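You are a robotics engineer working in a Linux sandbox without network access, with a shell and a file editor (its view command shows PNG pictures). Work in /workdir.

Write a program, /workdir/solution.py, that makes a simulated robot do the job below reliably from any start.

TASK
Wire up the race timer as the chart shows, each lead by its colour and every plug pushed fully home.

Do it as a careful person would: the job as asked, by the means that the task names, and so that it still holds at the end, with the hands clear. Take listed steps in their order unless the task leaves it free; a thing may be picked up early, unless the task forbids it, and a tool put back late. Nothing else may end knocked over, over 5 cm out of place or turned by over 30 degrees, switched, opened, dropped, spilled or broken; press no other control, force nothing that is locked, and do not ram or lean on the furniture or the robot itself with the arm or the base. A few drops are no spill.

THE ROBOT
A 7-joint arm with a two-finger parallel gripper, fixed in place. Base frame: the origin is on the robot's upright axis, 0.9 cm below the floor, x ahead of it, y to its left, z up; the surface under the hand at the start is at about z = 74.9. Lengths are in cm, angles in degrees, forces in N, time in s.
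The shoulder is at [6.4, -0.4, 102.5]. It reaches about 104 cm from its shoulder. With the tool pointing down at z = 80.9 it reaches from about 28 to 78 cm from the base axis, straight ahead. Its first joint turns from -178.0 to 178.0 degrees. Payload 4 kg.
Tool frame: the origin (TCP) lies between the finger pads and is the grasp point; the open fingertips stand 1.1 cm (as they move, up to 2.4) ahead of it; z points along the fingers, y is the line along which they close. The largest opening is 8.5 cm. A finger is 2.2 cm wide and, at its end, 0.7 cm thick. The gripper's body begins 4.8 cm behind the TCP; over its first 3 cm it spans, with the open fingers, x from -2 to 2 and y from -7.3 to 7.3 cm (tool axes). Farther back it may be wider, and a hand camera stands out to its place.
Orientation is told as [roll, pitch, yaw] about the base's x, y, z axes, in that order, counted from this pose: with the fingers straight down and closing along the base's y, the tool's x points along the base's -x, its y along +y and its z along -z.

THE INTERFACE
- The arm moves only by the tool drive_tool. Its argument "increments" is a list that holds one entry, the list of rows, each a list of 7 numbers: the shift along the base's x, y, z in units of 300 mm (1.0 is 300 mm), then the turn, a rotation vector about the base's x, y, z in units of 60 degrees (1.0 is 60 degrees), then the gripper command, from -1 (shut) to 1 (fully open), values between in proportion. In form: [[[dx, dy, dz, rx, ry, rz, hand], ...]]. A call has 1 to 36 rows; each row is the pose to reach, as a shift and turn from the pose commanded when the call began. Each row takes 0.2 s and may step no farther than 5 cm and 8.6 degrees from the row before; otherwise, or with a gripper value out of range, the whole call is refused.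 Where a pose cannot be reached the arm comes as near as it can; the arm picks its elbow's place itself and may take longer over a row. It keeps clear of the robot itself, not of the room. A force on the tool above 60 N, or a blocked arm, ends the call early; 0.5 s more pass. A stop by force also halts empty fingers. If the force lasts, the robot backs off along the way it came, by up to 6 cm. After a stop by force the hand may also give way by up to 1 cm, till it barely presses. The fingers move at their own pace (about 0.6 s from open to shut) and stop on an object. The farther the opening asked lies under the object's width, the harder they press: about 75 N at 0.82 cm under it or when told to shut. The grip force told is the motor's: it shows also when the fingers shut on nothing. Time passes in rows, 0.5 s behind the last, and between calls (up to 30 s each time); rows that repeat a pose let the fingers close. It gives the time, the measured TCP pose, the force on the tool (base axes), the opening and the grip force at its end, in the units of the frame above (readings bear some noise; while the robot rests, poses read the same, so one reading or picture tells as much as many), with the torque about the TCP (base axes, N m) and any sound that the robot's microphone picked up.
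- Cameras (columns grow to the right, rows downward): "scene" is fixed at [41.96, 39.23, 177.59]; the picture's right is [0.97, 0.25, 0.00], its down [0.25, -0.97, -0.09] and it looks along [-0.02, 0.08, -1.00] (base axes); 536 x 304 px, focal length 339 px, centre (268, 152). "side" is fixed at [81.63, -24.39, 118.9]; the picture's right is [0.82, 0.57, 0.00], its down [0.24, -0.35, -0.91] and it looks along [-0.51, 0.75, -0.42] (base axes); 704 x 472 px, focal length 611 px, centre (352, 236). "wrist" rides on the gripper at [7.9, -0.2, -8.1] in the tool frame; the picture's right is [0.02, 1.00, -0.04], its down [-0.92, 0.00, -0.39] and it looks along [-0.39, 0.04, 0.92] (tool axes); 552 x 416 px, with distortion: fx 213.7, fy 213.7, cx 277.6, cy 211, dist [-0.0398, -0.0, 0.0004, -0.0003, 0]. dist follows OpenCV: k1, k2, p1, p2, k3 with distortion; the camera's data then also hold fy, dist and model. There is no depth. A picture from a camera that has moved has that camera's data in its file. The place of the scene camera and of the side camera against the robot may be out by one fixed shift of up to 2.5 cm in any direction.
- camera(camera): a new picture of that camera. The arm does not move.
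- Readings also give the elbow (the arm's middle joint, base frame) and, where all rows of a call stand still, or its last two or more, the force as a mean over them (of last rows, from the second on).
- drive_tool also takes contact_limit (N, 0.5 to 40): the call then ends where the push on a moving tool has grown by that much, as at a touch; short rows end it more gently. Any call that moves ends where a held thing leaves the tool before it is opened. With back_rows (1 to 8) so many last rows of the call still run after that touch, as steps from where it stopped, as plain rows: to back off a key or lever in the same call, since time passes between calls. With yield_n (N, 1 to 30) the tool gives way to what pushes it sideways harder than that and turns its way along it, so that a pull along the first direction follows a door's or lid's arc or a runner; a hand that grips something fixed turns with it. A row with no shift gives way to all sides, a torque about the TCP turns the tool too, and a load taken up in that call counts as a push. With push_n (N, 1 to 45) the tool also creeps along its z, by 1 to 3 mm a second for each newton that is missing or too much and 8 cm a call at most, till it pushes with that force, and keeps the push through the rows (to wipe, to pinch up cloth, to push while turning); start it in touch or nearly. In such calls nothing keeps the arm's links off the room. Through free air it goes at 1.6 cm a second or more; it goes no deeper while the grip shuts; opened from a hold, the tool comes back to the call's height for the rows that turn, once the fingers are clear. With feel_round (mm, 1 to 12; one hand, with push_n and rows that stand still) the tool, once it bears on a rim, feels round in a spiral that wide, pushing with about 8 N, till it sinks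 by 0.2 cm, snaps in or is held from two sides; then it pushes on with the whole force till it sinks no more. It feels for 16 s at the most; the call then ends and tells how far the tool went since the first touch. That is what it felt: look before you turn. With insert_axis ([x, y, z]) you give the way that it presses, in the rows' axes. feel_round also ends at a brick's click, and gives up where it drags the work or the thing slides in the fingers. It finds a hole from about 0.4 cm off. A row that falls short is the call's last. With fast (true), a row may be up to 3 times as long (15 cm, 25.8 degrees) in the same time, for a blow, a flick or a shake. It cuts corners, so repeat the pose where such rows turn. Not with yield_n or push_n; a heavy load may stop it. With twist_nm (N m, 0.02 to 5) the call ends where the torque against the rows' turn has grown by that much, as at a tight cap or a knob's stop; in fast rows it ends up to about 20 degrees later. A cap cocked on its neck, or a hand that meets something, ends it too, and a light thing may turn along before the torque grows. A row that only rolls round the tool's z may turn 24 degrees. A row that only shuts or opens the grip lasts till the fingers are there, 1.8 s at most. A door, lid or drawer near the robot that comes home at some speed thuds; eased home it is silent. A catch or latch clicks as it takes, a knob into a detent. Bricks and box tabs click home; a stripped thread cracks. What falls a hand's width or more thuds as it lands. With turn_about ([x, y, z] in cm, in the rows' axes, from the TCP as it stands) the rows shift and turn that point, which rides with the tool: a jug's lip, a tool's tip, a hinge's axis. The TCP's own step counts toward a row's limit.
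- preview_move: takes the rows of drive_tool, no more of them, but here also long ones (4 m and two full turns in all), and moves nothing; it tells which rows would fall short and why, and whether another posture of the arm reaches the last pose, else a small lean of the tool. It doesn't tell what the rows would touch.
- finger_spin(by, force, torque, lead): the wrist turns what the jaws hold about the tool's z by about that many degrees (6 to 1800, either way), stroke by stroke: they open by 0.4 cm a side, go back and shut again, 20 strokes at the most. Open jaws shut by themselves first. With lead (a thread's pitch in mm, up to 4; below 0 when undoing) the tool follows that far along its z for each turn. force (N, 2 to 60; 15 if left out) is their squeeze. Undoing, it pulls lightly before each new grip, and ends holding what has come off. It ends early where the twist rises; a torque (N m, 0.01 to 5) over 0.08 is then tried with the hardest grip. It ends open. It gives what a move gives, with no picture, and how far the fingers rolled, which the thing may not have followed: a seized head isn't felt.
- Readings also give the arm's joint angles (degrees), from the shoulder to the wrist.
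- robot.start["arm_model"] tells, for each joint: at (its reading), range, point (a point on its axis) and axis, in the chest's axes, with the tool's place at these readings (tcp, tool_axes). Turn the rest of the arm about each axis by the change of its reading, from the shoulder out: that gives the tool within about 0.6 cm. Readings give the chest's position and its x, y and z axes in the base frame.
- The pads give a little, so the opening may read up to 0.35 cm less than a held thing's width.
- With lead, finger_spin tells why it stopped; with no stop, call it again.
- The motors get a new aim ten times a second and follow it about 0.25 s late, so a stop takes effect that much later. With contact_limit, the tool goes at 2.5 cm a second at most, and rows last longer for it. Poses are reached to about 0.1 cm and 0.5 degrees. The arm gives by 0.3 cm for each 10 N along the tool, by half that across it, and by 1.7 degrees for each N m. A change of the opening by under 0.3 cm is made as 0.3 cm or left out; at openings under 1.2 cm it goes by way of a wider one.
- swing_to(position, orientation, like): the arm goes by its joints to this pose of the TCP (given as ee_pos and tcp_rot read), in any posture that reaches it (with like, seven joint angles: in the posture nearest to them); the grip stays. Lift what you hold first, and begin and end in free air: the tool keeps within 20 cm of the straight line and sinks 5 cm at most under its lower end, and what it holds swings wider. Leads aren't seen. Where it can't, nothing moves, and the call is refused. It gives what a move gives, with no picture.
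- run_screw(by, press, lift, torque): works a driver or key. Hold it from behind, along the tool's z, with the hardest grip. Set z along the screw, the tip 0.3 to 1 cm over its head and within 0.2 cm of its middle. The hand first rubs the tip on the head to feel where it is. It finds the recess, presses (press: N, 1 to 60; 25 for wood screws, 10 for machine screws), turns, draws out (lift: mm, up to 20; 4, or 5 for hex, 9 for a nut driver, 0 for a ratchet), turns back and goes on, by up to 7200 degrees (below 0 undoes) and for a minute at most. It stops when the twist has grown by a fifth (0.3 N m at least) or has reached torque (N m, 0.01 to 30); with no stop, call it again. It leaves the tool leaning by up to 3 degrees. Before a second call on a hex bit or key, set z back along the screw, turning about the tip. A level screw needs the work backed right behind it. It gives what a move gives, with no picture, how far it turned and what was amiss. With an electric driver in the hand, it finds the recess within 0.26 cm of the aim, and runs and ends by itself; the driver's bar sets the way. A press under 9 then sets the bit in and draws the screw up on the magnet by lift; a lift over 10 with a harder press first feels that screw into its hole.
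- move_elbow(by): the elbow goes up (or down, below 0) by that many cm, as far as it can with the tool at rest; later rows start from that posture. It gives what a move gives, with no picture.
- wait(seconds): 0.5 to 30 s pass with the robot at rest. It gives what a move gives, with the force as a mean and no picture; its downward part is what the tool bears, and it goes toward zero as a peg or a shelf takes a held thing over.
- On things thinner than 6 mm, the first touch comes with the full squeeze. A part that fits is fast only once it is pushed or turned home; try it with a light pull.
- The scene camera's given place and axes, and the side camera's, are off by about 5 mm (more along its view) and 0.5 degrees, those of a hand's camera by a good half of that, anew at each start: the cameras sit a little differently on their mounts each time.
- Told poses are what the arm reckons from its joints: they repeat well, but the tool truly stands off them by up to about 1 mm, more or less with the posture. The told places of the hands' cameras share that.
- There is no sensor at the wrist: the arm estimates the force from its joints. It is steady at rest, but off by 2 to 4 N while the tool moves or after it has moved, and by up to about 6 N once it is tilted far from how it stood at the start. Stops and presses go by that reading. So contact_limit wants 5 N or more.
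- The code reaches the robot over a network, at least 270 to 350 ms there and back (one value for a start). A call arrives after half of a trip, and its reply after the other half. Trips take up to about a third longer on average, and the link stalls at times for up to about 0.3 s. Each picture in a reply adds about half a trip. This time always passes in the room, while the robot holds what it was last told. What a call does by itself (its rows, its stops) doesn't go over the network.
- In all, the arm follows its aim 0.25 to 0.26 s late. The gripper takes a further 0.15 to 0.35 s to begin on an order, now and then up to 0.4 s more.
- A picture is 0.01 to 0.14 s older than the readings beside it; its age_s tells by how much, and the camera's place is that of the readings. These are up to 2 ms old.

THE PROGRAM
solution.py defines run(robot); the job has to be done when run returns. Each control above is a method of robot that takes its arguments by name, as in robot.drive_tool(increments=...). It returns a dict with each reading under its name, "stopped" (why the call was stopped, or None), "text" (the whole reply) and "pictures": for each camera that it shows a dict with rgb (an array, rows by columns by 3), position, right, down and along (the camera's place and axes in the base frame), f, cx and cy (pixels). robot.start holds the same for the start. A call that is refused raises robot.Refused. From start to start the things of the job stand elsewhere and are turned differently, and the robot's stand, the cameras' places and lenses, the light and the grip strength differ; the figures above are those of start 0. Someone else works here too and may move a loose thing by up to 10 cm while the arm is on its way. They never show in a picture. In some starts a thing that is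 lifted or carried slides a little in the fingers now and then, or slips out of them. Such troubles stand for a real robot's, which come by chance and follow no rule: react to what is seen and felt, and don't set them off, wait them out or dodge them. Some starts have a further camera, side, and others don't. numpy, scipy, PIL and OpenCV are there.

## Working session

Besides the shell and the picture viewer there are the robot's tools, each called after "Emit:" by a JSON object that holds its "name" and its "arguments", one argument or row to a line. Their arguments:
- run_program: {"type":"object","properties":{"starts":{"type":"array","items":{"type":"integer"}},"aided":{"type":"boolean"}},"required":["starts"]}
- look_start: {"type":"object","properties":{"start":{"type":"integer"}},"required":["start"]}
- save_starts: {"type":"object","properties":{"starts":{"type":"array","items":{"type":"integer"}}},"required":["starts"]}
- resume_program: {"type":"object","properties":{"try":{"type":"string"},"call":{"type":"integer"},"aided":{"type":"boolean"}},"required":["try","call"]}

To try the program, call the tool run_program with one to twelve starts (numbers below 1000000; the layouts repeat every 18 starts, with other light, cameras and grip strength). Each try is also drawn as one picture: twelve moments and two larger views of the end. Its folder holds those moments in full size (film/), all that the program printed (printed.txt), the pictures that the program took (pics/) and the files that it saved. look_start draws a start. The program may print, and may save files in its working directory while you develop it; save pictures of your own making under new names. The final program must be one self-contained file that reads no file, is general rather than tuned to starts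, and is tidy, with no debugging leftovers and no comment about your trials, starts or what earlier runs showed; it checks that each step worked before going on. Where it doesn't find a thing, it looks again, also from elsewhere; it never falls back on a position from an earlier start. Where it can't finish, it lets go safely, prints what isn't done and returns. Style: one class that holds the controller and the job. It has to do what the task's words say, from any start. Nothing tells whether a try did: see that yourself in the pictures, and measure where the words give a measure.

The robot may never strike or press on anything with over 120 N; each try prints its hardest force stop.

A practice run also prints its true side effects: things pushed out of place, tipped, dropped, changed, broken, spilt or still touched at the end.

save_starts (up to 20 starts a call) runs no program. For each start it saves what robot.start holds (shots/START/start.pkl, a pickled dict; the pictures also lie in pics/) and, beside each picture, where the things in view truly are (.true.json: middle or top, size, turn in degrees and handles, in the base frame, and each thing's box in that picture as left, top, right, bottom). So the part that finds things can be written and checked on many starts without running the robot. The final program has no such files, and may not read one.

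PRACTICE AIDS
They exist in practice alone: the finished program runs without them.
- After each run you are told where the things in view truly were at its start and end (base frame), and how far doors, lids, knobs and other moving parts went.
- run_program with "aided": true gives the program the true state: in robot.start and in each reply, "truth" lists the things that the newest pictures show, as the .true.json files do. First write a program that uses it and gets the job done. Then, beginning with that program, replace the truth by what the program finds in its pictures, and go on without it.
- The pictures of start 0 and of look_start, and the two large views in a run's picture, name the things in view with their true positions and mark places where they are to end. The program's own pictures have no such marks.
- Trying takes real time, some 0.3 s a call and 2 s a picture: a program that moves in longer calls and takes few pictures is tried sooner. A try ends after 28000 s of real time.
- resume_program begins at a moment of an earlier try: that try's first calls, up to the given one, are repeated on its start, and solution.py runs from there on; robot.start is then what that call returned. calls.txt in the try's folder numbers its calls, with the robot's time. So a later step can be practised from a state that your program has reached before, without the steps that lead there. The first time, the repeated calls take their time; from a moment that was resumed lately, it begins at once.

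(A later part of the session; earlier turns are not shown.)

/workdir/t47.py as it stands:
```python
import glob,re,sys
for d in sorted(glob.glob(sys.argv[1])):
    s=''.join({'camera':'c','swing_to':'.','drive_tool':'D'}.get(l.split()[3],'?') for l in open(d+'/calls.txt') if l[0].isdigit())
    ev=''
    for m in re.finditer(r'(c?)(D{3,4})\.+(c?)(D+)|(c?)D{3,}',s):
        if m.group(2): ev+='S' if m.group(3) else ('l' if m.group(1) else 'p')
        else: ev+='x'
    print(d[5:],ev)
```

Emit:
{"name": "run_program", "arguments": {
  "starts": [4030,345671,4028,827465,590917,673388,3010,4019,4016,4026,4029,3016],
  "aided": true
}}

```text
start 4030: the program ran to its end; ended at 1140 s after 517 calls; force stops 0; side effects: none; picture: runs/045_start4030/film.png
truly, at the start (base frame, cm): yellow timer lead middle [29.4, 71.7, 73.9]; yellow plug middle [21.5, 66.4, 74.3], turned -28.0 degrees; yellow plug middle [35.9, 66.2, 74.3], turned 5.0 degrees; green timer lead middle [33.1, 71.1, 74.3]; green plug middle [17.4, 68.6, 74.3], turned -23.0 degrees; green plug middle [42.1, 57.8, 74.7], turned -8.0 degrees; red timer lead middle [66.1, 30.1, 74.1]; red plug middle [67.0, 12.6, 74.3], turned -52.0 degrees; red plug middle [50.2, 38.1, 74.3], turned -80.0 degrees; blue timer lead middle [64.4, 31.0, 74.2]; blue plug middle [60.2, 22.8, 74.3], turned -41.0 degrees; blue plug middle [58.3, 32.0, 74.3], turned -56.0 degrees
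truly, at the end (base frame, cm): yellow timer lead middle [20.0, 53.3, 84.9]; yellow plug middle [16.7, 56.9, 79.0], turned 4.0 degrees; yellow plug middle [23.2, 48.8, 79.0], turned 4.0 degrees; green timer lead middle [21.6, 55.8, 84.4]; green plug middle [10.5, 64.7, 78.0], turned -31.0 degrees; green plug middle [26.5, 44.7, 78.0], turned -66.0 degrees; red timer lead middle [47.1, 20.6, 87.9]; red plug middle [55.0, 9.3, 78.0], turned -47.0 degrees; red plug middle [38.9, 29.3, 78.0], turned -101.0 degrees; blue timer lead middle [46.4, 21.5, 84.9]; blue plug middle [48.7, 17.1, 78.8], turned -107.0 degrees; blue plug middle [42.2, 25.2, 78.8], turned -132.0 degrees
robot wall 1084 cpu 115

start 345671: the program ran to its end; ended at 1167 s after 512 calls; force stops 0; side effects: none; picture: runs/045_start345671/film.png
truly, at the start (base frame, cm): yellow timer lead middle [15.1, 63.7, 74.1]; yellow plug middle [7.1, 62.7, 74.5], turned -36.0 degrees; yellow plug middle [15.0, 56.4, 74.5], turned -57.0 degrees; green timer lead middle [22.8, 78.4, 74.1]; green plug middle [5.4, 81.2, 74.5], turned -46.0 degrees; green plug middle [25.4, 63.7, 74.5], turned -38.0 degrees; red timer lead middle [48.1, 50.6, 74.0]; red plug middle [59.4, 36.2, 74.5], turned 9.0 degrees; red plug middle [29.8, 53.3, 74.5], turned -42.0 degrees; blue timer lead middle [49.0, 40.9, 74.1]; blue plug middle [47.3, 36.0, 74.5], turned -73.0 degrees; blue plug middle [40.6, 38.1, 74.5], turned -47.0 degrees
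truly, at the end (base frame, cm): yellow timer lead middle [5.3, 55.3, 85.4]; yellow plug middle [1.4, 58.4, 79.4], turned 12.0 degrees; yellow plug middle [9.3, 52.1, 79.4], turned 32.0 degrees; green timer lead middle [5.7, 58.2, 87.6]; green plug middle [-6.5, 64.6, 78.4], turned -2.0 degrees; green plug middle [13.4, 49.0, 78.4], turned 12.0 degrees; red timer lead middle [40.2, 26.5, 86.3]; red plug middle [49.4, 20.7, 78.4], turned -27.0 degrees; red plug middle [29.5, 36.3, 78.4], turned -77.0 degrees; blue timer lead middle [38.5, 30.3, 85.4]; blue plug middle [41.5, 26.9, 79.1], turned -93.0 degrees; blue plug middle [33.7, 33.0, 79.1], turned -112.0 degrees
robot wall 1067 cpu 139

start 4028: the program ran to its end; ended at 1042 s after 478 calls; force stops 0; side effects: none; picture: runs/045_start4028/film.png
truly, at the start (base frame, cm): yellow timer lead middle [54.3, 25.4, 74.5]; yellow plug middle [45.8, 29.0, 75.0], turned -79.0 degrees; yellow plug middle [52.2, 17.0, 75.0], turned -55.0 degrees; green timer lead middle [66.6, 22.0, 74.8]; green plug middle [59.2, 36.3, 75.0], turned -68.0 degrees; green plug middle [57.5, 10.0, 75.0], turned -94.0 degrees; red timer lead middle [58.1, -3.4, 74.5]; red plug middle [49.4, -18.1, 75.0], turned -87.0 degrees; red plug middle [47.7, 10.9, 75.0], turned -87.0 degrees; blue timer lead middle [59.3, -8.9, 74.8]; blue plug middle [53.9, -12.1, 75.0], turned -114.0 degrees; blue plug middle [52.3, -4.0, 75.0], turned -92.0 degrees; wiring chart middle [78.6, 19.5, 88.2], turned -83.0 degrees
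truly, at the end (base frame, cm): yellow timer lead middle [36.3, 33.6, 86.1]; yellow plug middle [36.2, 38.2, 79.9], turned 38.0 degrees; yellow plug middle [36.7, 28.6, 80.0], turned 13.0 degrees; green timer lead middle [35.4, 33.6, 85.1]; green plug middle [35.6, 48.2, 78.9], turned -112.0 degrees; green plug middle [37.0, 23.2, 78.9], turned -107.0 degrees; red timer lead middle [35.3, -10.6, 86.7]; red plug middle [39.5, -22.7, 78.9], turned -77.0 degrees; red plug middle [38.1, 2.3, 78.9], turned -142.0 degrees; blue timer lead middle [39.4, -8.3, 86.1]; blue plug middle [38.9, -12.7, 79.7], turned -172.0 degrees; blue plug middle [38.4, -3.2, 79.7], turned -166.0 degrees
robot wall 944 cpu 99

start 827465: the program ran to its end; ended at 1479 s after 637 calls; force stops 0; side effects: none; picture: runs/045_start827465/film.png
truly, at the start (base frame, cm): yellow timer lead middle [40.7, 43.7, 74.4]; yellow plug middle [36.0, 48.4, 74.8], turned -113.0 degrees; yellow plug middle [34.0, 44.8, 74.8], turned -133.0 degrees; green timer lead middle [49.3, 53.9, 74.3]; green plug middle [35.3, 59.2, 74.8], turned -41.0 degrees; green plug middle [51.8, 35.6, 74.8], turned -4.0 degrees; red timer lead middle [65.3, 16.8, 74.4]; red plug middle [61.3, 0.5, 74.8], turned -72.0 degrees; red plug middle [52.5, 23.6, 74.8], turned -60.0 degrees; blue timer lead middle [61.6, 19.4, 74.4]; blue plug middle [62.9, 13.4, 74.8], turned -49.0 degrees; blue plug middle [52.5, 16.7, 74.8], turned -38.0 degrees
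truly, at the end (base frame, cm): yellow timer lead middle [25.1, 41.4, 85.8]; yellow plug middle [21.4, 44.9, 79.7], turned -131.0 degrees; yellow plug middle [26.8, 37.0, 79.7], turned -136.0 degrees; green timer lead middle [25.8, 43.7, 87.2]; green plug middle [15.8, 53.2, 78.7], turned -56.0 degrees; green plug middle [29.9, 32.5, 78.7], turned 14.0 degrees; red timer lead middle [45.8, 5.5, 86.0]; red plug middle [55.8, -5.5, 78.7], turned 28.0 degrees; red plug middle [41.7, 15.1, 78.7], turned -162.0 degrees; blue timer lead middle [49.3, 6.8, 85.3]; blue plug middle [50.1, 2.7, 79.5], turned -130.0 degrees; blue plug middle [44.8, 10.6, 79.5], turned -159.0 degrees
robot wall 1360 cpu 194

start 590917: the program ran to its end; ended at 1028 s after 478 calls; force stops 0; side effects: none; picture: runs/045_start590917/film.png
truly, at the start (base frame, cm): yellow timer lead middle [59.7, 29.1, 74.5]; yellow plug middle [53.1, 30.6, 74.9], turned -47.0 degrees; yellow plug middle [55.8, 23.5, 74.9], turned -90.0 degrees; green timer lead middle [73.0, 16.0, 74.5]; green plug middle [74.0, 27.6, 74.9], turned -84.0 degrees; green plug middle [59.2, 4.4, 74.9], turned -66.0 degrees; red timer lead middle [56.2, -25.6, 74.4]; red plug middle [45.0, -32.7, 74.9], turned -137.0 degrees; red plug middle [50.2, -9.0, 74.9], turned -110.0 degrees; blue timer lead middle [54.5, -22.0, 74.5]; blue plug middle [50.7, -28.7, 74.9], turned -79.0 degrees; blue plug middle [46.5, -16.3, 74.9], turned -106.0 degrees
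truly, at the end (base frame, cm): yellow timer lead middle [45.1, 25.1, 85.6]; yellow plug middle [45.5, 29.8, 79.6], turned -17.0 degrees; yellow plug middle [43.5, 19.8, 79.6], turned -17.0 degrees; green timer lead middle [45.1, 25.2, 84.5]; green plug middle [47.5, 39.6, 78.7], turned -122.0 degrees; green plug middle [42.4, 14.6, 78.7], turned -122.0 degrees; red timer lead middle [33.8, -16.9, 88.3]; red plug middle [33.4, -30.0, 78.7], turned -91.0 degrees; red plug middle [38.4, -5.0, 78.7], turned -151.0 degrees; blue timer lead middle [37.3, -15.4, 85.4]; blue plug middle [35.4, -20.2, 79.4], turned 179.0 degrees; blue plug middle [37.4, -10.2, 79.4], turned -91.0 degrees
robot wall 937 cpu 86

start 673388: the program ran to its end; ended at 1122 s after 532 calls; force stops 0; side effects: none; picture: runs/045_start673388/film.png
truly, at the start (base frame, cm): yellow timer lead middle [17.0, 62.8, 75.0]; yellow plug middle [9.2, 60.5, 75.4], turned -23.0 degrees; yellow plug middle [22.5, 54.4, 75.4], turned 10.0 degrees; green timer lead middle [26.1, 68.0, 74.9]; green plug middle [10.7, 73.0, 75.4], turned -39.0 degrees; green plug middle [35.9, 49.1, 75.4], turned 4.0 degrees; red timer lead middle [63.3, 43.0, 74.9]; red plug middle [66.5, 30.4, 75.4], turned -71.0 degrees; red plug middle [43.8, 45.2, 75.4], turned -56.0 degrees; blue timer lead middle [56.1, 34.5, 75.0]; blue plug middle [55.1, 28.0, 75.4], turned -61.0 degrees; blue plug middle [48.1, 32.4, 75.4], turned -39.0 degrees
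truly, at the end (base frame, cm): yellow timer lead middle [11.4, 51.3, 86.3]; yellow plug middle [7.3, 53.5, 80.2], turned 19.0 degrees; yellow plug middle [15.3, 47.7, 80.2], turned 50.0 degrees; green timer lead middle [10.1, 54.6, 88.8]; green plug middle [-0.9, 59.3, 79.2], turned -16.0 degrees; green plug middle [19.7, 44.6, 79.2], turned 19.0 degrees; red timer lead middle [45.1, 22.4, 87.3]; red plug middle [56.9, 18.0, 79.2], turned -46.0 degrees; red plug middle [36.3, 32.7, 79.2], turned -86.0 degrees; blue timer lead middle [45.1, 27.6, 86.0]; blue plug middle [48.7, 23.8, 80.0], turned -90.0 degrees; blue plug middle [40.7, 29.6, 80.0], turned 68.0 degrees
robot wall 1036 cpu 128

start 3010: the program ran to its end; ended at 1230 s after 543 calls; force stops 0; side effects: none; picture: runs/045_start3010/film.png
truly, at the start (base frame, cm): yellow timer lead middle [36.0, 71.8, 74.5]; yellow plug middle [30.5, 72.2, 74.9], turned -23.0 degrees; yellow plug middle [33.1, 64.0, 74.9], turned -62.0 degrees; green timer lead middle [32.4, 77.2, 74.4]; green plug middle [20.3, 77.5, 74.9], turned 5.0 degrees; green plug middle [41.1, 58.8, 74.9], turned 0.0 degrees; red timer lead middle [59.4, 42.1, 74.4]; red plug middle [63.1, 24.8, 74.9], turned -36.0 degrees; red plug middle [43.4, 42.9, 74.9], turned -34.0 degrees; blue timer lead middle [58.3, 39.5, 74.5]; blue plug middle [57.6, 32.0, 74.9], turned -36.0 degrees; blue plug middle [50.9, 36.4, 74.9], turned -37.0 degrees
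truly, at the end (base frame, cm): yellow timer lead middle [18.6, 57.5, 85.6]; yellow plug middle [15.2, 61.2, 79.6], turned -5.0 degrees; yellow plug middle [21.9, 53.5, 79.6], turned 37.0 degrees; green timer lead middle [20.1, 61.0, 87.6]; green plug middle [8.7, 68.7, 78.7], turned -34.0 degrees; green plug middle [25.4, 49.5, 78.7], turned -70.0 degrees; red timer lead middle [44.4, 23.0, 87.2]; red plug middle [55.3, 15.1, 78.7], turned -43.0 degrees; red plug middle [38.6, 34.3, 78.7], turned -99.0 degrees; blue timer lead middle [45.9, 26.9, 85.7]; blue plug middle [48.7, 22.7, 79.4], turned -58.0 degrees; blue plug middle [42.1, 30.3, 79.4], turned 6.0 degrees
robot wall 1147 cpu 134

start 4019: the program ran to its end; ended at 1143 s after 525 calls; force stops 0; side effects: none; picture: runs/045_start4019/film.png
truly, at the start (base frame, cm): yellow timer lead middle [40.7, 43.6, 74.4]; yellow plug middle [36.1, 48.8, 74.8], turned -116.0 degrees; yellow plug middle [33.8, 44.1, 74.8], turned -130.0 degrees; green timer lead middle [48.9, 53.0, 74.3]; green plug middle [33.4, 59.1, 74.8], turned -53.0 degrees; green plug middle [51.3, 35.1, 74.8], turned -7.0 degrees; red timer lead middle [65.1, 16.8, 74.4]; red plug middle [61.3, 0.5, 74.8], turned -72.0 degrees; red plug middle [51.5, 24.4, 74.8], turned -67.0 degrees; blue timer lead middle [61.7, 19.5, 74.4]; blue plug middle [63.6, 12.9, 74.8], turned -40.0 degrees; blue plug middle [53.2, 16.3, 74.8], turned -30.0 degrees
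truly, at the end (base frame, cm): yellow timer lead middle [25.1, 41.3, 85.9]; yellow plug middle [21.4, 44.9, 79.8], turned -141.0 degrees; yellow plug middle [26.8, 37.0, 79.7], turned -136.0 degrees; green timer lead middle [25.6, 43.6, 87.4]; green plug middle [15.8, 53.2, 78.7], turned -51.0 degrees; green plug middle [29.9, 32.5, 78.7], turned 14.0 degrees; red timer lead middle [48.0, 6.1, 86.0]; red plug middle [55.8, -5.5, 78.7], turned -69.0 degrees; red plug middle [41.7, 15.1, 78.7], turned -6.0 degrees; blue timer lead middle [47.7, 6.5, 85.9]; blue plug middle [50.1, 2.7, 79.5], turned -130.0 degrees; blue plug middle [44.8, 10.6, 79.5], turned -160.0 degrees
robot wall 1120 cpu 131

start 4016: the program ran to its end; ended at 1205 s after 541 calls; force stops 0; side effects: none; picture: runs/045_start4016/film.png
truly, at the start (base frame, cm): yellow timer lead middle [39.9, 65.6, 74.6]; yellow plug middle [33.5, 65.6, 75.0], turned -23.0 degrees; yellow plug middle [37.9, 59.8, 75.0], turned -89.0 degrees; green timer lead middle [43.0, 61.5, 74.6]; green plug middle [32.3, 78.4, 75.0], turned -113.0 degrees; green plug middle [37.0, 49.2, 75.0], turned -109.0 degrees; red timer lead middle [68.4, 27.9, 74.6]; red plug middle [69.1, 10.9, 75.0], turned -68.0 degrees; red plug middle [53.2, 34.8, 75.0], turned -50.0 degrees; blue timer lead middle [58.9, 27.3, 74.6]; blue plug middle [56.6, 21.0, 75.0], turned -85.0 degrees; blue plug middle [50.7, 28.7, 75.0], turned -54.0 degrees
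truly, at the end (base frame, cm): yellow timer lead middle [25.3, 52.8, 85.4]; yellow plug middle [21.8, 57.1, 79.7], turned -95.0 degrees; yellow plug middle [27.3, 48.1, 79.7], turned -104.0 degrees; green timer lead middle [25.6, 56.3, 87.5]; green plug middle [16.6, 65.6, 78.7], turned -53.0 degrees; green plug middle [30.0, 43.7, 78.7], turned -79.0 degrees; red timer lead middle [43.7, 14.5, 86.5]; red plug middle [53.6, 5.0, 78.7], turned -49.0 degrees; red plug middle [40.3, 26.9, 78.7], turned -94.0 degrees; blue timer lead middle [46.8, 19.0, 84.9]; blue plug middle [48.4, 13.5, 79.5], turned -114.0 degrees; blue plug middle [43.0, 22.5, 79.5], turned 41.0 degrees
robot wall 1118 cpu 125

start 4026: the program ran to its end; ended at 1029 s after 468 calls; force stops 0; side effects: none; picture: runs/045_start4026/film.png
truly, at the start (base frame, cm): yellow timer lead middle [33.4, 52.9, 75.3]; yellow plug middle [27.5, 59.8, 75.7], turned -103.0 degrees; yellow plug middle [28.4, 45.1, 75.7], turned -70.0 degrees; green timer lead middle [30.1, 62.2, 75.2]; green plug middle [15.3, 63.2, 75.7], turned -15.0 degrees; green plug middle [41.3, 44.6, 75.7], turned 6.0 degrees; red timer lead middle [61.8, 22.5, 75.2]; red plug middle [62.5, 9.2, 75.7], turned -90.0 degrees; red plug middle [45.6, 25.7, 75.7], turned -43.0 degrees; blue timer lead middle [53.2, 20.5, 75.3]; blue plug middle [54.0, 12.4, 75.7], turned -34.0 degrees; blue plug middle [45.6, 17.8, 75.7], turned -31.0 degrees; wiring chart middle [63.3, 44.6, 88.2], turned -59.0 degrees
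truly, at the end (base frame, cm): yellow timer lead middle [20.1, 42.7, 86.6]; yellow plug middle [17.3, 46.4, 80.5], turned 28.0 degrees; yellow plug middle [22.8, 38.0, 80.6], turned 23.0 degrees; green timer lead middle [21.7, 48.1, 87.3]; green plug middle [11.8, 54.8, 79.5], turned -37.0 degrees; green plug middle [25.7, 33.6, 79.5], turned 68.0 degrees; red timer lead middle [45.2, 7.3, 84.4]; red plug middle [50.7, -4.6, 79.5], turned -57.0 degrees; red plug middle [36.8, 16.6, 79.5], turned -117.0 degrees; blue timer lead middle [42.8, 7.8, 86.7]; blue plug middle [45.2, 3.8, 80.3], turned 180.0 degrees; blue plug middle [39.8, 12.2, 80.3], turned -136.0 degrees
robot wall 960 cpu 96

start 4029: the program ran to its end; ended at 1044 s after 469 calls; force stops 0; side effects: none; picture: runs/045_start4029/film.png
truly, at the start (base frame, cm): yellow timer lead middle [50.9, 43.2, 74.8]; yellow plug middle [42.1, 39.9, 75.1], turned -51.0 degrees; yellow plug middle [51.1, 38.0, 75.1], turned -58.0 degrees; green timer lead middle [52.8, 50.6, 74.6]; green plug middle [40.4, 54.7, 75.1], turned -28.0 degrees; green plug middle [59.6, 31.8, 75.1], turned -5.0 degrees; red timer lead middle [56.0, 13.4, 74.6]; red plug middle [66.0, -5.5, 75.1], turned 11.0 degrees; red plug middle [45.3, 17.8, 75.1], turned 4.0 degrees; blue timer lead middle [59.5, -6.6, 74.7]; blue plug middle [53.0, -10.5, 75.1], turned -109.0 degrees; blue plug middle [54.2, -0.4, 75.1], turned -95.0 degrees
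truly, at the end (base frame, cm): yellow timer lead middle [32.7, 38.2, 85.8]; yellow plug middle [32.4, 43.5, 79.9], turned 4.0 degrees; yellow plug middle [34.3, 33.5, 79.9], turned 36.0 degrees; green timer lead middle [34.8, 41.1, 84.6]; green plug middle [30.7, 53.4, 78.9], turned -44.0 degrees; green plug middle [35.1, 28.4, 78.9], turned 25.0 degrees; red timer lead middle [41.7, -3.9, 83.3]; red plug middle [43.0, -16.5, 78.9], turned -66.0 degrees; red plug middle [38.6, 8.5, 78.9], turned -130.0 degrees; blue timer lead middle [41.5, -1.4, 85.4]; blue plug middle [41.3, -6.7, 79.6], turned -160.0 degrees; blue plug middle [39.5, 3.3, 79.6], turned 40.0 degrees
robot wall 992 cpu 93

start 3016: the program ran to its end; ended at 1050 s after 476 calls; force stops 0; side effects: none; picture: runs/045_start3016/film.png
truly, at the start (base frame, cm): yellow timer lead middle [58.0, 8.4, 73.7]; yellow plug middle [53.8, 15.6, 74.1], turned -108.0 degrees; yellow plug middle [51.5, 5.3, 74.1], turned -119.0 degrees; green timer lead middle [65.9, 14.0, 73.6]; green plug middle [50.2, 20.1, 74.1], turned -59.0 degrees; green plug middle [63.4, -1.6, 74.1], turned -68.0 degrees; red timer lead middle [62.3, -27.8, 73.6]; red plug middle [55.2, -38.4, 74.1], turned -131.0 degrees; red plug middle [56.9, -7.1, 74.1], turned -144.0 degrees; blue timer lead middle [60.5, -20.0, 73.9]; blue plug middle [55.0, -27.3, 74.1], turned -76.0 degrees; blue plug middle [54.7, -15.0, 74.1], turned -78.0 degrees; wiring chart middle [78.4, -17.2, 86.2], turned -102.0 degrees
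truly, at the end (base frame, cm): yellow timer lead middle [40.8, 18.5, 84.6]; yellow plug middle [40.7, 23.4, 78.7], turned -8.0 degrees; yellow plug middle [40.2, 12.9, 78.8], turned -3.0 degrees; green timer lead middle [37.5, 20.3, 85.8]; green plug middle [41.2, 33.4, 77.8], turned -82.0 degrees; green plug middle [40.0, 7.8, 77.8], turned -22.0 degrees; red timer lead middle [35.3, -23.8, 85.0]; red plug middle [37.9, -37.5, 77.8], turned -107.0 degrees; red plug middle [39.1, -11.9, 77.8], turned -167.0 degrees; blue timer lead middle [39.0, -22.7, 84.6]; blue plug middle [38.4, -27.5, 78.5], turned -177.0 degrees; blue plug middle [38.9, -17.0, 78.5], turned -172.0 degrees
robot wall 970 cpu 101
```

```bash
cd /workdir; python3 t47.py 'runs/045*'; grep -c "^STOP" runs/045*/dev.txt | tr '\n' ' '; echo; grep "^STOP" runs/045*/dev.txt | sed 's/runs.045_//; s/.dev.txt//' | sort -k4 -n -r | head -16; echo; grep -h "^STOP" runs/045*/dev.txt | python3 -c "
import sys,re,numpy as np
F=np.array([[float(x) for x in re.findall(r'\[(.*?)\]',l)[1].split()] for l in sys.stdin])
print('end push',np.percentile(F[:,2],[0,10,50,90,100]),'side',np.percentile(np.hypot(F[:,0],F[:,1]),[50,90,100]))"; grep -n "^AFTER A \|^RISE A" runs/045_start4028/dev.txt; n=$(grep -n "^AFTER A " runs/045_start4028/dev.txt | tail -1 | cut -d: -f1); sed -n "$((n-26)),$((n))p" runs/045_start4028/dev.txt | cut -c1-220; grep "^AFTER" runs/045_start4028/dev.txt
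```

```text
045_start3010 lSxSxSSlSSSS
045_start3016 SSSSxSSSS
045_start345671 lSSxSSSSSSx
045_start4016 SSxSpSSSxSS
045_start4019 SSSSSSpSS
045_start4026 SSSSxSSSS
045_start4028 SSSxSSSSS
045_start4029 SxSxSSxSSSS
045_start4030 lSxSxSSSSSS
045_start590917 SSSSSSSS
045_start673388 SSSSSSSlpS
045_start827465 SSSSSpppSSlS
runs/045_start3010/dev.txt:8 runs/045_start3016/dev.txt:8 runs/045_start345671/dev.txt:8 runs/045_start4016/dev.txt:8 runs/045_start4019/dev.txt:8 runs/045_start4026/dev.txt:8 runs/045_start4028/dev.txt:8 runs/045_start4029/dev.txt:9 runs/045_start4030/dev.txt:8 runs/045_start590917/dev.txt:8 runs/045_start673388/dev.txt:8 runs/045_start827465/dev.txt:8 
start4019:STOP True sank 0.21 [-1.2  1.2 22.4] -> [-3.1  3.4 37.7] room 0.23 grip 34.5
start4019:STOP True sank 0.11 [ 0.5  0.3 22.2] -> [-4.4  0.  37.6] room 0.62 grip 34.5
start673388:STOP True sank 0.09 [ 1.5 -1.4 20.1] -> [ 2.1 -6.6 34.1] room 0.45 grip 34.5
start827465:STOP True sank 0.05 [-1.2  0.2 21.6] -> [-6.4  3.  38.1] room 0.65 grip 39.3
start673388:STOP True sank 0.04 [-0.2 -2.2 22.3] -> [-2.8 -3.6 36.1] room 0.55 grip 34.7
start673388:STOP True sank 0.04 [ 0.3 -2.5 21.7] -> [ 2.4 -5.1 39.4] room 0.58 grip 34.8
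start590917:STOP True sank 0.04 [-1.5 -0.8 25.7] -> [-1.9 -1.9 36.3] room 1.66 grip 41.4
start4029:STOP True sank 0.04 [-1.9 -2.7 20.4] -> [-2.8 -7.3 37.9] room 2.77 grip 2.5
start4016:STOP True sank 0.04 [-1.7  0.4 23.5] -> [-4.  -0.1 37.5] room 0.72 grip 63.7
start4016:STOP True sank 0.04 [-1.1 -2.9 21.9] -> [-1.8 -7.1 37.5] room 0.30 grip 63.8
start4016:STOP True sank 0.04 [-0.7  0.9 23.5] -> [-3.7  1.2 37.9] room 0.54 grip 63.5
start827465:STOP True sank 0.03 [ 0.3 -1.6 21.7] -> [-1.4 -5.9 37.2] room 0.65 grip 38.9
start673388:STOP True sank 0.03 [-2.2 -0.5 24. ] -> [-5.3 -1.6 38. ] room 0.60 grip 35.1
start673388:STOP True sank 0.03 [-1.9 -1.  21.3] -> [-5.9 -3.  36.6] room 0.78 grip 34.8
start673388:STOP True sank 0.03 [ 1.8 -1.3 23.8] -> [ 2.4 -4.7 36.6] room 0.59 grip 35.1
start673388:STOP True sank 0.03 [ 1.6 -0.6 21.9] -> [ 2.6 -3.2 36.4] room 0.56 grip 34.5

end push [22.2 36.2 37.6 39.7 42.6] side [4.12310563 6.88599528 8.24621125]
131:AFTER A true body bottom - ring [ 0.06 -0.02  0.02] 4
560:RISE A -0.15 [77, 78, 79]
  #82 swing t 202.6 [43.36, 32.86, 83.45] F [-0.2, -0.1, -2.4] g 1.52 q [2, 56, -17, 91, -44, 64, 122] dq 1  
  #83 swing t 204.6 [40.93, 30.94, 84.04] F [0.3, 0.4, -2.2] g 1.52 q [-9, 56, -24, 105, -52, 53, 143] dq 1  
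  #84 swing t 206.5 [36.99, 27.08, 83.68] F [0.9, 2.0, -2.6] g 1.48 q [-22, 58, -30, 119, -59, 44, 160] dq 0  
CARRY True
  #85 photo 21
HELD photo 21 [-0.43  0.    1.94] 65.0 -> [-0.32 -0.01  2.02] 65 flaw 0.16 true [-0.28  0.11  2.06] tilt 3
  #86 drive t 208.5 [37.01, 27.12, 83.59] F [1.0, 1.7, -1.9] g 1.48 q [-22, 58, -30, 119, -59, 44, 160]   
  #87 drive t 209.6 [36.99, 27.04, 82.91] F [-0.9, 0.2, -1.6] g 1.48 q [-22, 60, -30, 120, -60, 43, 162]   
  #88 drive t 210.6 [37.03, 27.03, 82.47] F [-1.5, -0.6, -2.1] g 1.48 q [-22, 61, -30, 119, -59, 43, 162]   
  #89 drive t 211.7 [36.98, 27.06, 82.0] F [0.1, 0.5, 0.7] g 1.48 q [-22, 61, -30, 118, -59, 43, 162]   
  #90 drive t 212.8 [36.97, 27.01, 81.95] F [0.4, -1.2, 10.2] g 1.48 q [-22, 62, -30, 119, -59, 42, 163]   
  #91 drive t 213.8 [36.98, 27.01, 81.93] F [0.6, -1.9, 15.4] g 1.48 q [-22, 62, -30, 119, -59, 43, 163]   
PRESS 15.0 False tool-home [-0.02 -0.08  0.55] room 1.42
  #92 drive t 214.9 [37.08, 26.87, 81.38] F [-2.0, -3.9, 13.7] g 1.48 q [-22, 62, -30, 118, -58, 43, 163]   
  #93 drive t 216.0 [37.08, 26.86, 81.19] F [0.1, -2.4, 20.4] g 1.48 q [-22, 63, -30, 118, -59, 43, 163]   {'heard': 'snap'}
  #94 drive t 217.0 [37.07, 26.88, 81.2] F [-0.6, -3.0, 22.1] g 1.48 q [-22, 62, -30, 118, -59, 42, 163]   
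PRESS 41.0 True tool-home [ 0.07 -0.21 -0.18] room 0.68
  #95 drive t 218.0 [37.07, 26.88, 81.2] F [0.0, -3.6, 26.4] g 1.48 q [-22, 63, -30, 118, -59, 42, 163]   
  #96 drive t 219.1 [37.08, 26.88, 81.2] F [0.3, -4.4, 31.6] g 1.48 q [-22, 63, -30, 118, -59, 43, 163]   
  #97 drive t 220.1 [37.08, 26.87, 81.19] F [0.7, -5.1, 36.1] g 1.48 q [-22, 63, -30, 118, -59, 43, 163]   
STOP True sank 0.01 [ 0.3 -3.2 23.7] -> [ 1.6 -5.3 37.7] room 0.68 grip 90.3
  #98 drive t 221.1 [37.09, 26.87, 81.19] F [-1.4, 0.0, 2.4] g 1.48 q [-22, 63, -30, 118, -58, 43, 163]   
INSERT True
  #99 drive t 222.6 [37.08, 26.87, 81.06] F [-2.1, -0.2, -1.0] g 2.85 q [-22, 63, -30, 118, -58, 43, 163]   
  #100 drive t 225.2 [37.93, 23.29, 82.78] F [-1.5, 0.2, -1.3] g 2.85 q [-25, 59, -27, 117, -53, 49, 159]  {'contact_limit': 8} 
  #101 photo 22
AFTER A true body bottom - ring [ 0.06 -0.02  0.02] 4
AFTER SUPPLY true body bottom - ring [ 0.08  0.06 -0.08] 1
AFTER A true body bottom - ring [ 0.06 -0.02  0.02] 4
AFTER DISPLAY true body bottom - ring [ 0.1   0.18 -0.04] 1
AFTER D true body bottom - ring [ 0.02  0.06 -0.04] 0
AFTER B true body bottom - ring [ 0.06  0.16 -0.04] 0
AFTER START true body bottom - ring [ 0.02  0.07 -0.04] 0
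AFTER GOAL true body bottom - ring [ 0.06  0.07 -0.04] 0
AFTER C true body bottom - ring [ 0.02  0.07 -0.04] 0
```

```bash
cd /workdir; cat src/*.py > solution.py; python3 -m py_compile solution.py && echo ok; awk 'length>120' solution.py; cp solution.py old/final5.py; rm -rf old/src9; cp -r src old/src9; diff old/final4.py solution.py | wc -l; grep -n "truth\|open(\|pickle\|^class \|^def " solution.py
```

```text
ok
16
58:class RaceTimerJob:
1673:def run(robot):
```

Emit:
{"name": "run_program", "arguments": {
  "starts": [5004,5005,5006,5007,5008,5009,5010,5011,5012,5013,5014,5015]
}}

```text
start 5004: the program ran to its end; ended at 1150 s after 534 calls; force stops 0; side effects: none; picture: runs/046_start5004/film.png
truly, at the start (base frame, cm): yellow timer lead middle [41.5, 62.4, 75.4]; yellow plug middle [33.6, 61.2, 75.7], turned -32.0 degrees; yellow plug middle [42.5, 54.2, 75.7], turned -38.0 degrees; green timer lead middle [33.9, 68.4, 75.2]; green plug middle [17.7, 66.9, 75.7], turned -25.0 degrees; green plug middle [38.0, 56.1, 75.7], turned -72.0 degrees; red timer lead middle [63.5, 40.9, 75.4]; red plug middle [68.2, 24.1, 75.7], turned -41.0 degrees; red plug middle [46.8, 45.2, 75.7], turned -42.0 degrees; blue timer lead middle [58.8, 39.5, 75.3]; blue plug middle [62.4, 35.4, 75.7], turned -13.0 degrees; blue plug middle [55.4, 30.9, 75.7], turned 0.0 degrees
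truly, at the end (base frame, cm): yellow timer lead middle [19.3, 55.0, 86.8]; yellow plug middle [15.7, 57.9, 80.6], turned 7.0 degrees; yellow plug middle [22.8, 51.3, 80.6], turned 13.0 degrees; green timer lead middle [17.6, 57.1, 89.8]; green plug middle [8.4, 64.7, 79.6], turned -7.0 degrees; green plug middle [26.8, 47.6, 79.6], turned 8.0 degrees; red timer lead middle [52.0, 24.4, 89.5]; red plug middle [60.4, 16.4, 79.6], turned -52.0 degrees; red plug middle [42.0, 33.5, 79.6], turned -83.0 degrees; blue timer lead middle [50.1, 26.9, 86.7]; blue plug middle [53.1, 23.2, 80.4], turned -96.0 degrees; blue plug middle [46.1, 29.7, 80.4], turned -33.0 degrees

start 5005: the program ran to its end; ended at 1320 s after 622 calls; force stops 0; side effects: none; picture: runs/046_start5005/film.png
truly, at the start (base frame, cm): yellow timer lead middle [24.1, 62.0, 74.3]; yellow plug middle [16.8, 58.1, 74.7], turned -18.0 degrees; yellow plug middle [27.1, 54.9, 74.7], turned -27.0 degrees; green timer lead middle [28.0, 65.3, 74.3]; green plug middle [13.6, 70.7, 74.7], turned -53.0 degrees; green plug middle [34.6, 49.8, 74.7], turned -46.0 degrees; red timer lead middle [61.5, 41.1, 74.3]; red plug middle [62.2, 23.4, 74.7], turned -44.0 degrees; red plug middle [44.9, 46.1, 74.7], turned -57.0 degrees; blue timer lead middle [62.8, 39.3, 74.3]; blue plug middle [57.8, 32.7, 74.7], turned -83.0 degrees; blue plug middle [56.1, 43.7, 74.7], turned -75.0 degrees; wiring chart middle [46.0, 72.4, 88.2], turned -39.0 degrees
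truly, at the end (base frame, cm): yellow timer lead middle [14.0, 50.1, 85.5]; yellow plug middle [10.2, 53.4, 79.5], turned 15.0 degrees; yellow plug middle [18.1, 47.0, 79.6], turned 44.0 degrees; green timer lead middle [11.6, 53.4, 83.4]; green plug middle [2.4, 59.6, 78.6], turned -19.0 degrees; green plug middle [22.2, 43.7, 78.6], turned 16.0 degrees; red timer lead middle [47.1, 22.0, 88.5]; red plug middle [57.7, 15.1, 78.6], turned -44.0 degrees; red plug middle [38.0, 31.0, 78.6], turned -89.0 degrees; blue timer lead middle [46.7, 25.7, 85.1]; blue plug middle [49.9, 21.4, 79.3], turned -93.0 degrees; blue plug middle [42.2, 27.7, 79.3], turned 76.0 degrees

start 5006: the program ran to its end; ended at 1032 s after 494 calls; force stops 0; side effects: none; picture: runs/046_start5006/film.png
truly, at the start (base frame, cm): yellow timer lead middle [39.9, 65.6, 74.6]; yellow plug middle [33.5, 65.5, 75.0], turned -22.0 degrees; yellow plug middle [37.9, 59.8, 75.0], turned -89.0 degrees; green timer lead middle [43.0, 61.5, 74.6]; green plug middle [32.3, 78.5, 75.0], turned -115.0 degrees; green plug middle [37.1, 49.2, 75.0], turned -110.0 degrees; red timer lead middle [68.3, 27.9, 74.6]; red plug middle [69.1, 10.9, 75.0], turned -68.0 degrees; red plug middle [53.2, 34.8, 75.0], turned -50.0 degrees; blue timer lead middle [58.9, 27.3, 74.6]; blue plug middle [56.7, 21.0, 75.0], turned -85.0 degrees; blue plug middle [50.7, 28.7, 75.0], turned -53.0 degrees
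truly, at the end (base frame, cm): yellow timer lead middle [25.5, 52.8, 85.5]; yellow plug middle [21.9, 57.1, 79.7], turned -94.0 degrees; yellow plug middle [27.3, 48.1, 79.7], turned -104.0 degrees; green timer lead middle [25.4, 56.4, 87.7]; green plug middle [16.7, 65.6, 78.7], turned -49.0 degrees; green plug middle [30.0, 43.7, 78.7], turned -69.0 degrees; red timer lead middle [49.3, 17.6, 84.0]; red plug middle [53.6, 5.0, 78.7], turned -49.0 degrees; red plug middle [40.3, 26.9, 78.7], turned -99.0 degrees; blue timer lead middle [46.7, 19.1, 84.9]; blue plug middle [48.4, 13.5, 79.5], turned -113.0 degrees; blue plug middle [43.0, 22.4, 79.5], turned 80.0 degrees

start 5007: the program ran to its end; ended at 1078 s after 489 calls; force stops 0; side effects: none; picture: runs/046_start5007/film.png
truly, at the start (base frame, cm): yellow timer lead middle [33.3, 62.1, 75.1]; yellow plug middle [23.8, 63.8, 75.5], turned -83.0 degrees; yellow plug middle [32.8, 54.7, 75.5], turned -55.0 degrees; green timer lead middle [32.9, 67.0, 75.0]; green plug middle [16.9, 68.8, 75.5], turned -29.0 degrees; green plug middle [35.9, 51.2, 75.5], turned -54.0 degrees; red timer lead middle [64.1, 36.1, 75.0]; red plug middle [72.1, 19.2, 75.5], turned -29.0 degrees; red plug middle [46.8, 38.9, 75.5], turned -37.0 degrees; blue timer lead middle [60.9, 31.7, 75.1]; blue plug middle [60.9, 23.4, 75.5], turned -46.0 degrees; blue plug middle [52.4, 31.6, 75.5], turned -44.0 degrees
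truly, at the end (base frame, cm): yellow timer lead middle [16.4, 51.0, 86.5]; yellow plug middle [12.9, 53.7, 80.4], turned 19.0 degrees; yellow plug middle [20.8, 47.9, 80.4], turned 44.0 degrees; green timer lead middle [15.4, 53.3, 89.6]; green plug middle [4.8, 59.7, 79.4], turned 4.0 degrees; green plug middle [25.1, 44.7, 79.4], turned 14.0 degrees; red timer lead middle [50.3, 23.5, 89.1]; red plug middle [61.9, 17.4, 79.4], turned -51.0 degrees; red plug middle [41.6, 32.5, 79.4], turned -86.0 degrees; blue timer lead middle [49.8, 26.7, 86.5]; blue plug middle [53.8, 23.4, 80.1], turned 19.0 degrees; blue plug middle [45.9, 29.2, 80.1], turned 18.0 degrees

start 5008: the program ran to its end; ended at 1374 s after 609 calls; force stops 0; side effects: none; picture: runs/046_start5008/film.png
truly, at the start (base frame, cm): yellow timer lead middle [35.9, 71.7, 74.5]; yellow plug middle [29.6, 72.2, 74.9], turned -31.0 degrees; yellow plug middle [33.3, 64.3, 74.9], turned -67.0 degrees; green timer lead middle [32.6, 77.1, 74.4]; green plug middle [18.7, 77.5, 74.9], turned -10.0 degrees; green plug middle [40.8, 58.8, 74.9], turned -4.0 degrees; red timer lead middle [59.4, 42.0, 74.4]; red plug middle [62.9, 25.1, 74.9], turned -41.0 degrees; red plug middle [43.5, 43.0, 74.9], turned -33.0 degrees; blue timer lead middle [58.2, 39.6, 74.5]; blue plug middle [57.4, 32.1, 74.9], turned -36.0 degrees; blue plug middle [51.0, 36.6, 74.9], turned -33.0 degrees
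truly, at the end (base frame, cm): yellow timer lead middle [20.4, 58.5, 84.8]; yellow plug middle [15.3, 61.2, 79.7], turned -4.0 degrees; yellow plug middle [22.0, 53.6, 79.7], turned -148.0 degrees; green timer lead middle [20.0, 60.9, 87.7]; green plug middle [8.7, 68.8, 78.7], turned -38.0 degrees; green plug middle [25.4, 49.5, 78.7], turned -69.0 degrees; red timer lead middle [44.7, 23.1, 87.9]; red plug middle [55.3, 15.1, 78.7], turned -44.0 degrees; red plug middle [38.6, 34.3, 78.7], turned -100.0 degrees; blue timer lead middle [46.0, 26.7, 85.7]; blue plug middle [48.7, 22.7, 79.4], turned -99.0 degrees; blue plug middle [42.1, 30.3, 79.4], turned -40.0 degrees

start 5009: the program ran to its end; ended at 1202 s after 529 calls; force stops 0; side effects: none; picture: runs/046_start5009/film.png
truly, at the start (base frame, cm): yellow timer lead middle [40.7, 43.8, 74.4]; yellow plug middle [36.1, 48.5, 74.8], turned -113.0 degrees; yellow plug middle [33.8, 44.9, 74.8], turned -133.0 degrees; green timer lead middle [49.5, 54.3, 74.3]; green plug middle [34.8, 59.2, 74.8], turned -43.0 degrees; green plug middle [52.3, 36.5, 74.8], turned -6.0 degrees; red timer lead middle [65.3, 16.8, 74.4]; red plug middle [61.3, 0.5, 74.8], turned -72.0 degrees; red plug middle [52.6, 23.7, 74.8], turned -60.0 degrees; blue timer lead middle [61.6, 19.5, 74.4]; blue plug middle [62.6, 13.7, 74.8], turned -54.0 degrees; blue plug middle [52.7, 16.6, 74.8], turned -35.0 degrees
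truly, at the end (base frame, cm): yellow timer lead middle [24.2, 41.3, 86.0]; yellow plug middle [21.4, 44.9, 79.7], turned 24.0 degrees; yellow plug middle [26.8, 36.9, 79.8], turned -66.0 degrees; green timer lead middle [25.9, 43.9, 87.1]; green plug middle [15.8, 53.2, 78.7], turned -51.0 degrees; green plug middle [29.9, 32.5, 78.7], turned 14.0 degrees; red timer lead middle [47.0, 7.0, 87.0]; red plug middle [55.8, -5.5, 78.7], turned 30.0 degrees; red plug middle [41.7, 15.2, 78.7], turned -71.0 degrees; blue timer lead middle [49.6, 7.1, 85.0]; blue plug middle [50.1, 2.7, 79.5], turned -130.0 degrees; blue plug middle [44.8, 10.6, 79.5], turned -139.0 degrees

start 5010: the program ran to its end; ended at 1466 s after 657 calls; force stops 0; side effects: none; picture: runs/046_start5010/film.png
truly, at the start (base frame, cm): yellow timer lead middle [30.4, 70.1, 75.1]; yellow plug middle [22.4, 67.8, 75.5], turned -50.0 degrees; yellow plug middle [30.5, 62.6, 75.5], turned -36.0 degrees; green timer lead middle [30.4, 73.2, 75.0]; green plug middle [17.8, 68.2, 75.5], turned 11.0 degrees; green plug middle [41.8, 61.8, 75.5], turned -39.0 degrees; red timer lead middle [65.9, 47.5, 75.0]; red plug middle [75.7, 29.8, 75.5], turned -9.0 degrees; red plug middle [49.2, 48.8, 75.5], turned -31.0 degrees; blue timer lead middle [65.7, 40.5, 75.1]; blue plug middle [62.4, 34.1, 75.5], turned -71.0 degrees; blue plug middle [56.9, 42.2, 75.5], turned -83.0 degrees
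truly, at the end (base frame, cm): yellow timer lead middle [17.7, 55.7, 86.8]; yellow plug middle [13.6, 57.8, 80.5], turned -2.0 degrees; yellow plug middle [21.0, 51.9, 80.5], turned -48.0 degrees; green timer lead middle [15.7, 59.5, 84.7]; green plug middle [5.6, 63.9, 79.5], turned 2.0 degrees; green plug middle [25.4, 48.6, 79.5], turned 6.0 degrees; red timer lead middle [51.2, 27.5, 90.0]; red plug middle [61.8, 20.5, 79.5], turned -48.0 degrees; red plug middle [42.0, 35.8, 79.5], turned -78.0 degrees; blue timer lead middle [50.5, 30.2, 86.6]; blue plug middle [53.9, 26.6, 80.3], turned -87.0 degrees; blue plug middle [46.3, 32.4, 80.2], turned -28.0 degrees

start 5011: the program ran to its end; ended at 1180 s after 544 calls; force stops 0; side effects: none; picture: runs/046_start5011/film.png
truly, at the start (base frame, cm): yellow timer lead middle [56.4, 53.0, 73.7]; yellow plug middle [50.2, 51.7, 74.1], turned -15.0 degrees; yellow plug middle [57.9, 43.9, 74.1], turned -20.0 degrees; green timer lead middle [60.3, 54.7, 73.6]; green plug middle [44.0, 59.6, 74.1], turned -68.0 degrees; green plug middle [60.9, 39.7, 74.1], turned -49.0 degrees; red timer lead middle [78.8, 18.6, 73.6]; red plug middle [83.8, 3.7, 74.1], turned -67.0 degrees; red plug middle [64.1, 20.9, 74.1], turned -9.0 degrees; blue timer lead middle [76.4, 15.1, 73.7]; blue plug middle [70.1, 9.7, 74.1], turned -73.0 degrees; blue plug middle [70.4, 17.0, 74.1], turned -70.0 degrees
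truly, at the end (base frame, cm): yellow timer lead middle [39.8, 44.4, 84.4]; yellow plug middle [36.1, 48.3, 78.7], turned -6.0 degrees; yellow plug middle [42.0, 39.4, 78.7], turned -66.0 degrees; green timer lead middle [38.9, 46.3, 86.7]; green plug middle [30.6, 56.6, 77.7], turned -45.0 degrees; green plug middle [44.9, 35.2, 77.7], turned -16.0 degrees; red timer lead middle [64.7, 10.3, 81.3]; red plug middle [70.0, -2.4, 77.7], turned -18.0 degrees; red plug middle [55.7, 19.0, 77.7], turned -36.0 degrees; blue timer lead middle [61.8, 10.7, 84.6]; blue plug middle [64.5, 5.9, 78.5], turned -75.0 degrees; blue plug middle [58.5, 14.7, 78.5], turned -6.0 degrees

start 5012: the program ran to its end; ended at 1029 s after 472 calls; force stops 0; side effects: none; picture: runs/046_start5012/film.png
truly, at the start (base frame, cm): yellow timer lead middle [17.1, 62.8, 75.0]; yellow plug middle [9.2, 60.5, 75.4], turned -24.0 degrees; yellow plug middle [22.6, 54.4, 75.4], turned 10.0 degrees; green timer lead middle [26.3, 67.7, 74.9]; green plug middle [10.3, 73.3, 75.4], turned -45.0 degrees; green plug middle [35.9, 48.7, 75.4], turned 2.0 degrees; red timer lead middle [63.3, 43.0, 74.9]; red plug middle [66.6, 30.4, 75.4], turned -71.0 degrees; red plug middle [43.8, 45.2, 75.4], turned -55.0 degrees; blue timer lead middle [56.1, 34.5, 75.0]; blue plug middle [55.2, 27.9, 75.4], turned -61.0 degrees; blue plug middle [48.1, 32.3, 75.4], turned -40.0 degrees
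truly, at the end (base frame, cm): yellow timer lead middle [11.5, 51.3, 86.3]; yellow plug middle [7.3, 53.5, 80.2], turned 19.0 degrees; yellow plug middle [15.4, 47.7, 80.2], turned 49.0 degrees; green timer lead middle [9.0, 51.1, 89.2]; green plug middle [-0.8, 59.3, 79.2], turned -16.0 degrees; green plug middle [19.7, 44.6, 79.2], turned 19.0 degrees; red timer lead middle [45.5, 22.7, 88.1]; red plug middle [56.9, 18.0, 79.2], turned -46.0 degrees; red plug middle [36.3, 32.7, 79.2], turned -86.0 degrees; blue timer lead middle [45.2, 27.0, 86.3]; blue plug middle [48.8, 23.8, 80.0], turned -91.0 degrees; blue plug middle [40.7, 29.6, 80.0], turned -116.0 degrees

start 5013: the program ran to its end; ended at 1230 s after 551 calls; force stops 0; side effects: none; picture: runs/046_start5013/film.png
truly, at the start (base frame, cm): yellow timer lead middle [44.5, 55.0, 73.6]; yellow plug middle [37.0, 53.0, 74.0], turned -41.0 degrees; yellow plug middle [45.4, 46.6, 74.0], turned -19.0 degrees; green timer lead middle [43.8, 69.8, 73.5]; green plug middle [26.1, 75.9, 74.0], turned -55.0 degrees; green plug middle [54.0, 51.7, 74.0], turned 5.0 degrees; red timer lead middle [75.3, 40.6, 73.5]; red plug middle [78.6, 23.3, 74.0], turned -43.0 degrees; red plug middle [60.1, 43.1, 74.0], turned -30.0 degrees; blue timer lead middle [64.0, 35.6, 73.6]; blue plug middle [68.8, 26.7, 74.0], turned 1.0 degrees; blue plug middle [54.5, 35.1, 74.0], turned -48.0 degrees
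truly, at the end (base frame, cm): yellow timer lead middle [27.9, 49.4, 84.8]; yellow plug middle [23.9, 52.3, 78.7], turned 5.0 degrees; yellow plug middle [31.2, 45.2, 78.8], turned -9.0 degrees; green timer lead middle [25.8, 49.8, 87.8]; green plug middle [16.8, 59.4, 77.8], turned -53.0 degrees; green plug middle [34.9, 41.6, 77.8], turned 1.0 degrees; red timer lead middle [55.4, 14.9, 84.3]; red plug middle [67.5, 9.6, 77.8], turned -6.0 degrees; red plug middle [49.4, 27.4, 77.8], turned -24.0 degrees; blue timer lead middle [57.7, 20.6, 84.5]; blue plug middle [60.4, 16.6, 78.5], turned -94.0 degrees; blue plug middle [53.1, 23.7, 78.5], turned -34.0 degrees

start 5014: the program ran to its end; ended at 1008 s after 468 calls; force stops 0; side effects: none; picture: runs/046_start5014/film.png
truly, at the start (base frame, cm): yellow timer lead middle [58.1, 8.5, 73.7]; yellow plug middle [53.8, 15.6, 74.1], turned -107.0 degrees; yellow plug middle [51.5, 5.3, 74.1], turned -118.0 degrees; green timer lead middle [65.9, 14.0, 73.6]; green plug middle [50.2, 20.1, 74.1], turned -59.0 degrees; green plug middle [63.4, -1.6, 74.1], turned -69.0 degrees; red timer lead middle [62.3, -27.9, 73.6]; red plug middle [55.1, -38.6, 74.1], turned -129.0 degrees; red plug middle [56.7, -7.3, 74.1], turned -141.0 degrees; blue timer lead middle [60.5, -20.0, 73.9]; blue plug middle [55.0, -27.3, 74.1], turned -76.0 degrees; blue plug middle [54.7, -15.0, 74.1], turned -77.0 degrees
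truly, at the end (base frame, cm): yellow timer lead middle [40.8, 18.6, 84.6]; yellow plug middle [40.7, 23.4, 78.7], turned -8.0 degrees; yellow plug middle [40.2, 13.0, 78.7], turned -3.0 degrees; green timer lead middle [37.5, 20.4, 85.8]; green plug middle [41.2, 33.4, 77.8], turned -82.0 degrees; green plug middle [40.0, 7.8, 77.8], turned -22.0 degrees; red timer lead middle [35.9, -23.8, 86.5]; red plug middle [37.9, -37.5, 77.8], turned -106.0 degrees; red plug middle [39.1, -11.9, 77.8], turned 142.0 degrees; blue timer lead middle [39.9, -22.2, 84.2]; blue plug middle [38.4, -27.5, 78.5], turned -178.0 degrees; blue plug middle [38.9, -17.0, 78.5], turned 11.0 degrees

start 5015: the program ran to its end; ended at 1058 s after 483 calls; force stops 0; side effects: none; picture: runs/046_start5015/film.png
truly, at the start (base frame, cm): yellow timer lead middle [33.7, 64.4, 73.9]; yellow plug middle [25.5, 59.0, 74.3], turned -46.0 degrees; yellow plug middle [36.3, 59.3, 74.3], turned -28.0 degrees; green timer lead middle [44.4, 64.3, 73.8]; green plug middle [28.3, 67.0, 74.3], turned -41.0 degrees; green plug middle [46.4, 47.3, 74.3], turned -52.0 degrees; red timer lead middle [59.3, 29.1, 73.9]; red plug middle [63.3, 13.8, 74.3], turned -51.0 degrees; red plug middle [43.9, 29.2, 74.3], turned -18.0 degrees; blue timer lead middle [56.7, 31.6, 73.9]; blue plug middle [50.1, 28.4, 74.3], turned -116.0 degrees; blue plug middle [52.4, 39.7, 74.3], turned -130.0 degrees
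truly, at the end (base frame, cm): yellow timer lead middle [19.1, 52.0, 85.1]; yellow plug middle [16.3, 56.4, 79.1], turned 0.0 degrees; yellow plug middle [22.2, 48.0, 79.1], turned 41.0 degrees; green timer lead middle [20.7, 56.6, 87.0]; green plug middle [10.5, 64.6, 78.1], turned -42.0 degrees; green plug middle [25.1, 43.8, 78.1], turned -75.0 degrees; red timer lead middle [40.6, 15.1, 86.0]; red plug middle [51.2, 6.4, 78.1], turned -44.0 degrees; red plug middle [36.6, 27.3, 78.1], turned -130.0 degrees; blue timer lead middle [43.0, 19.2, 84.8]; blue plug middle [45.5, 14.6, 78.8], turned -130.0 degrees; blue plug middle [39.6, 23.0, 78.9], turned 79.0 degrees
```

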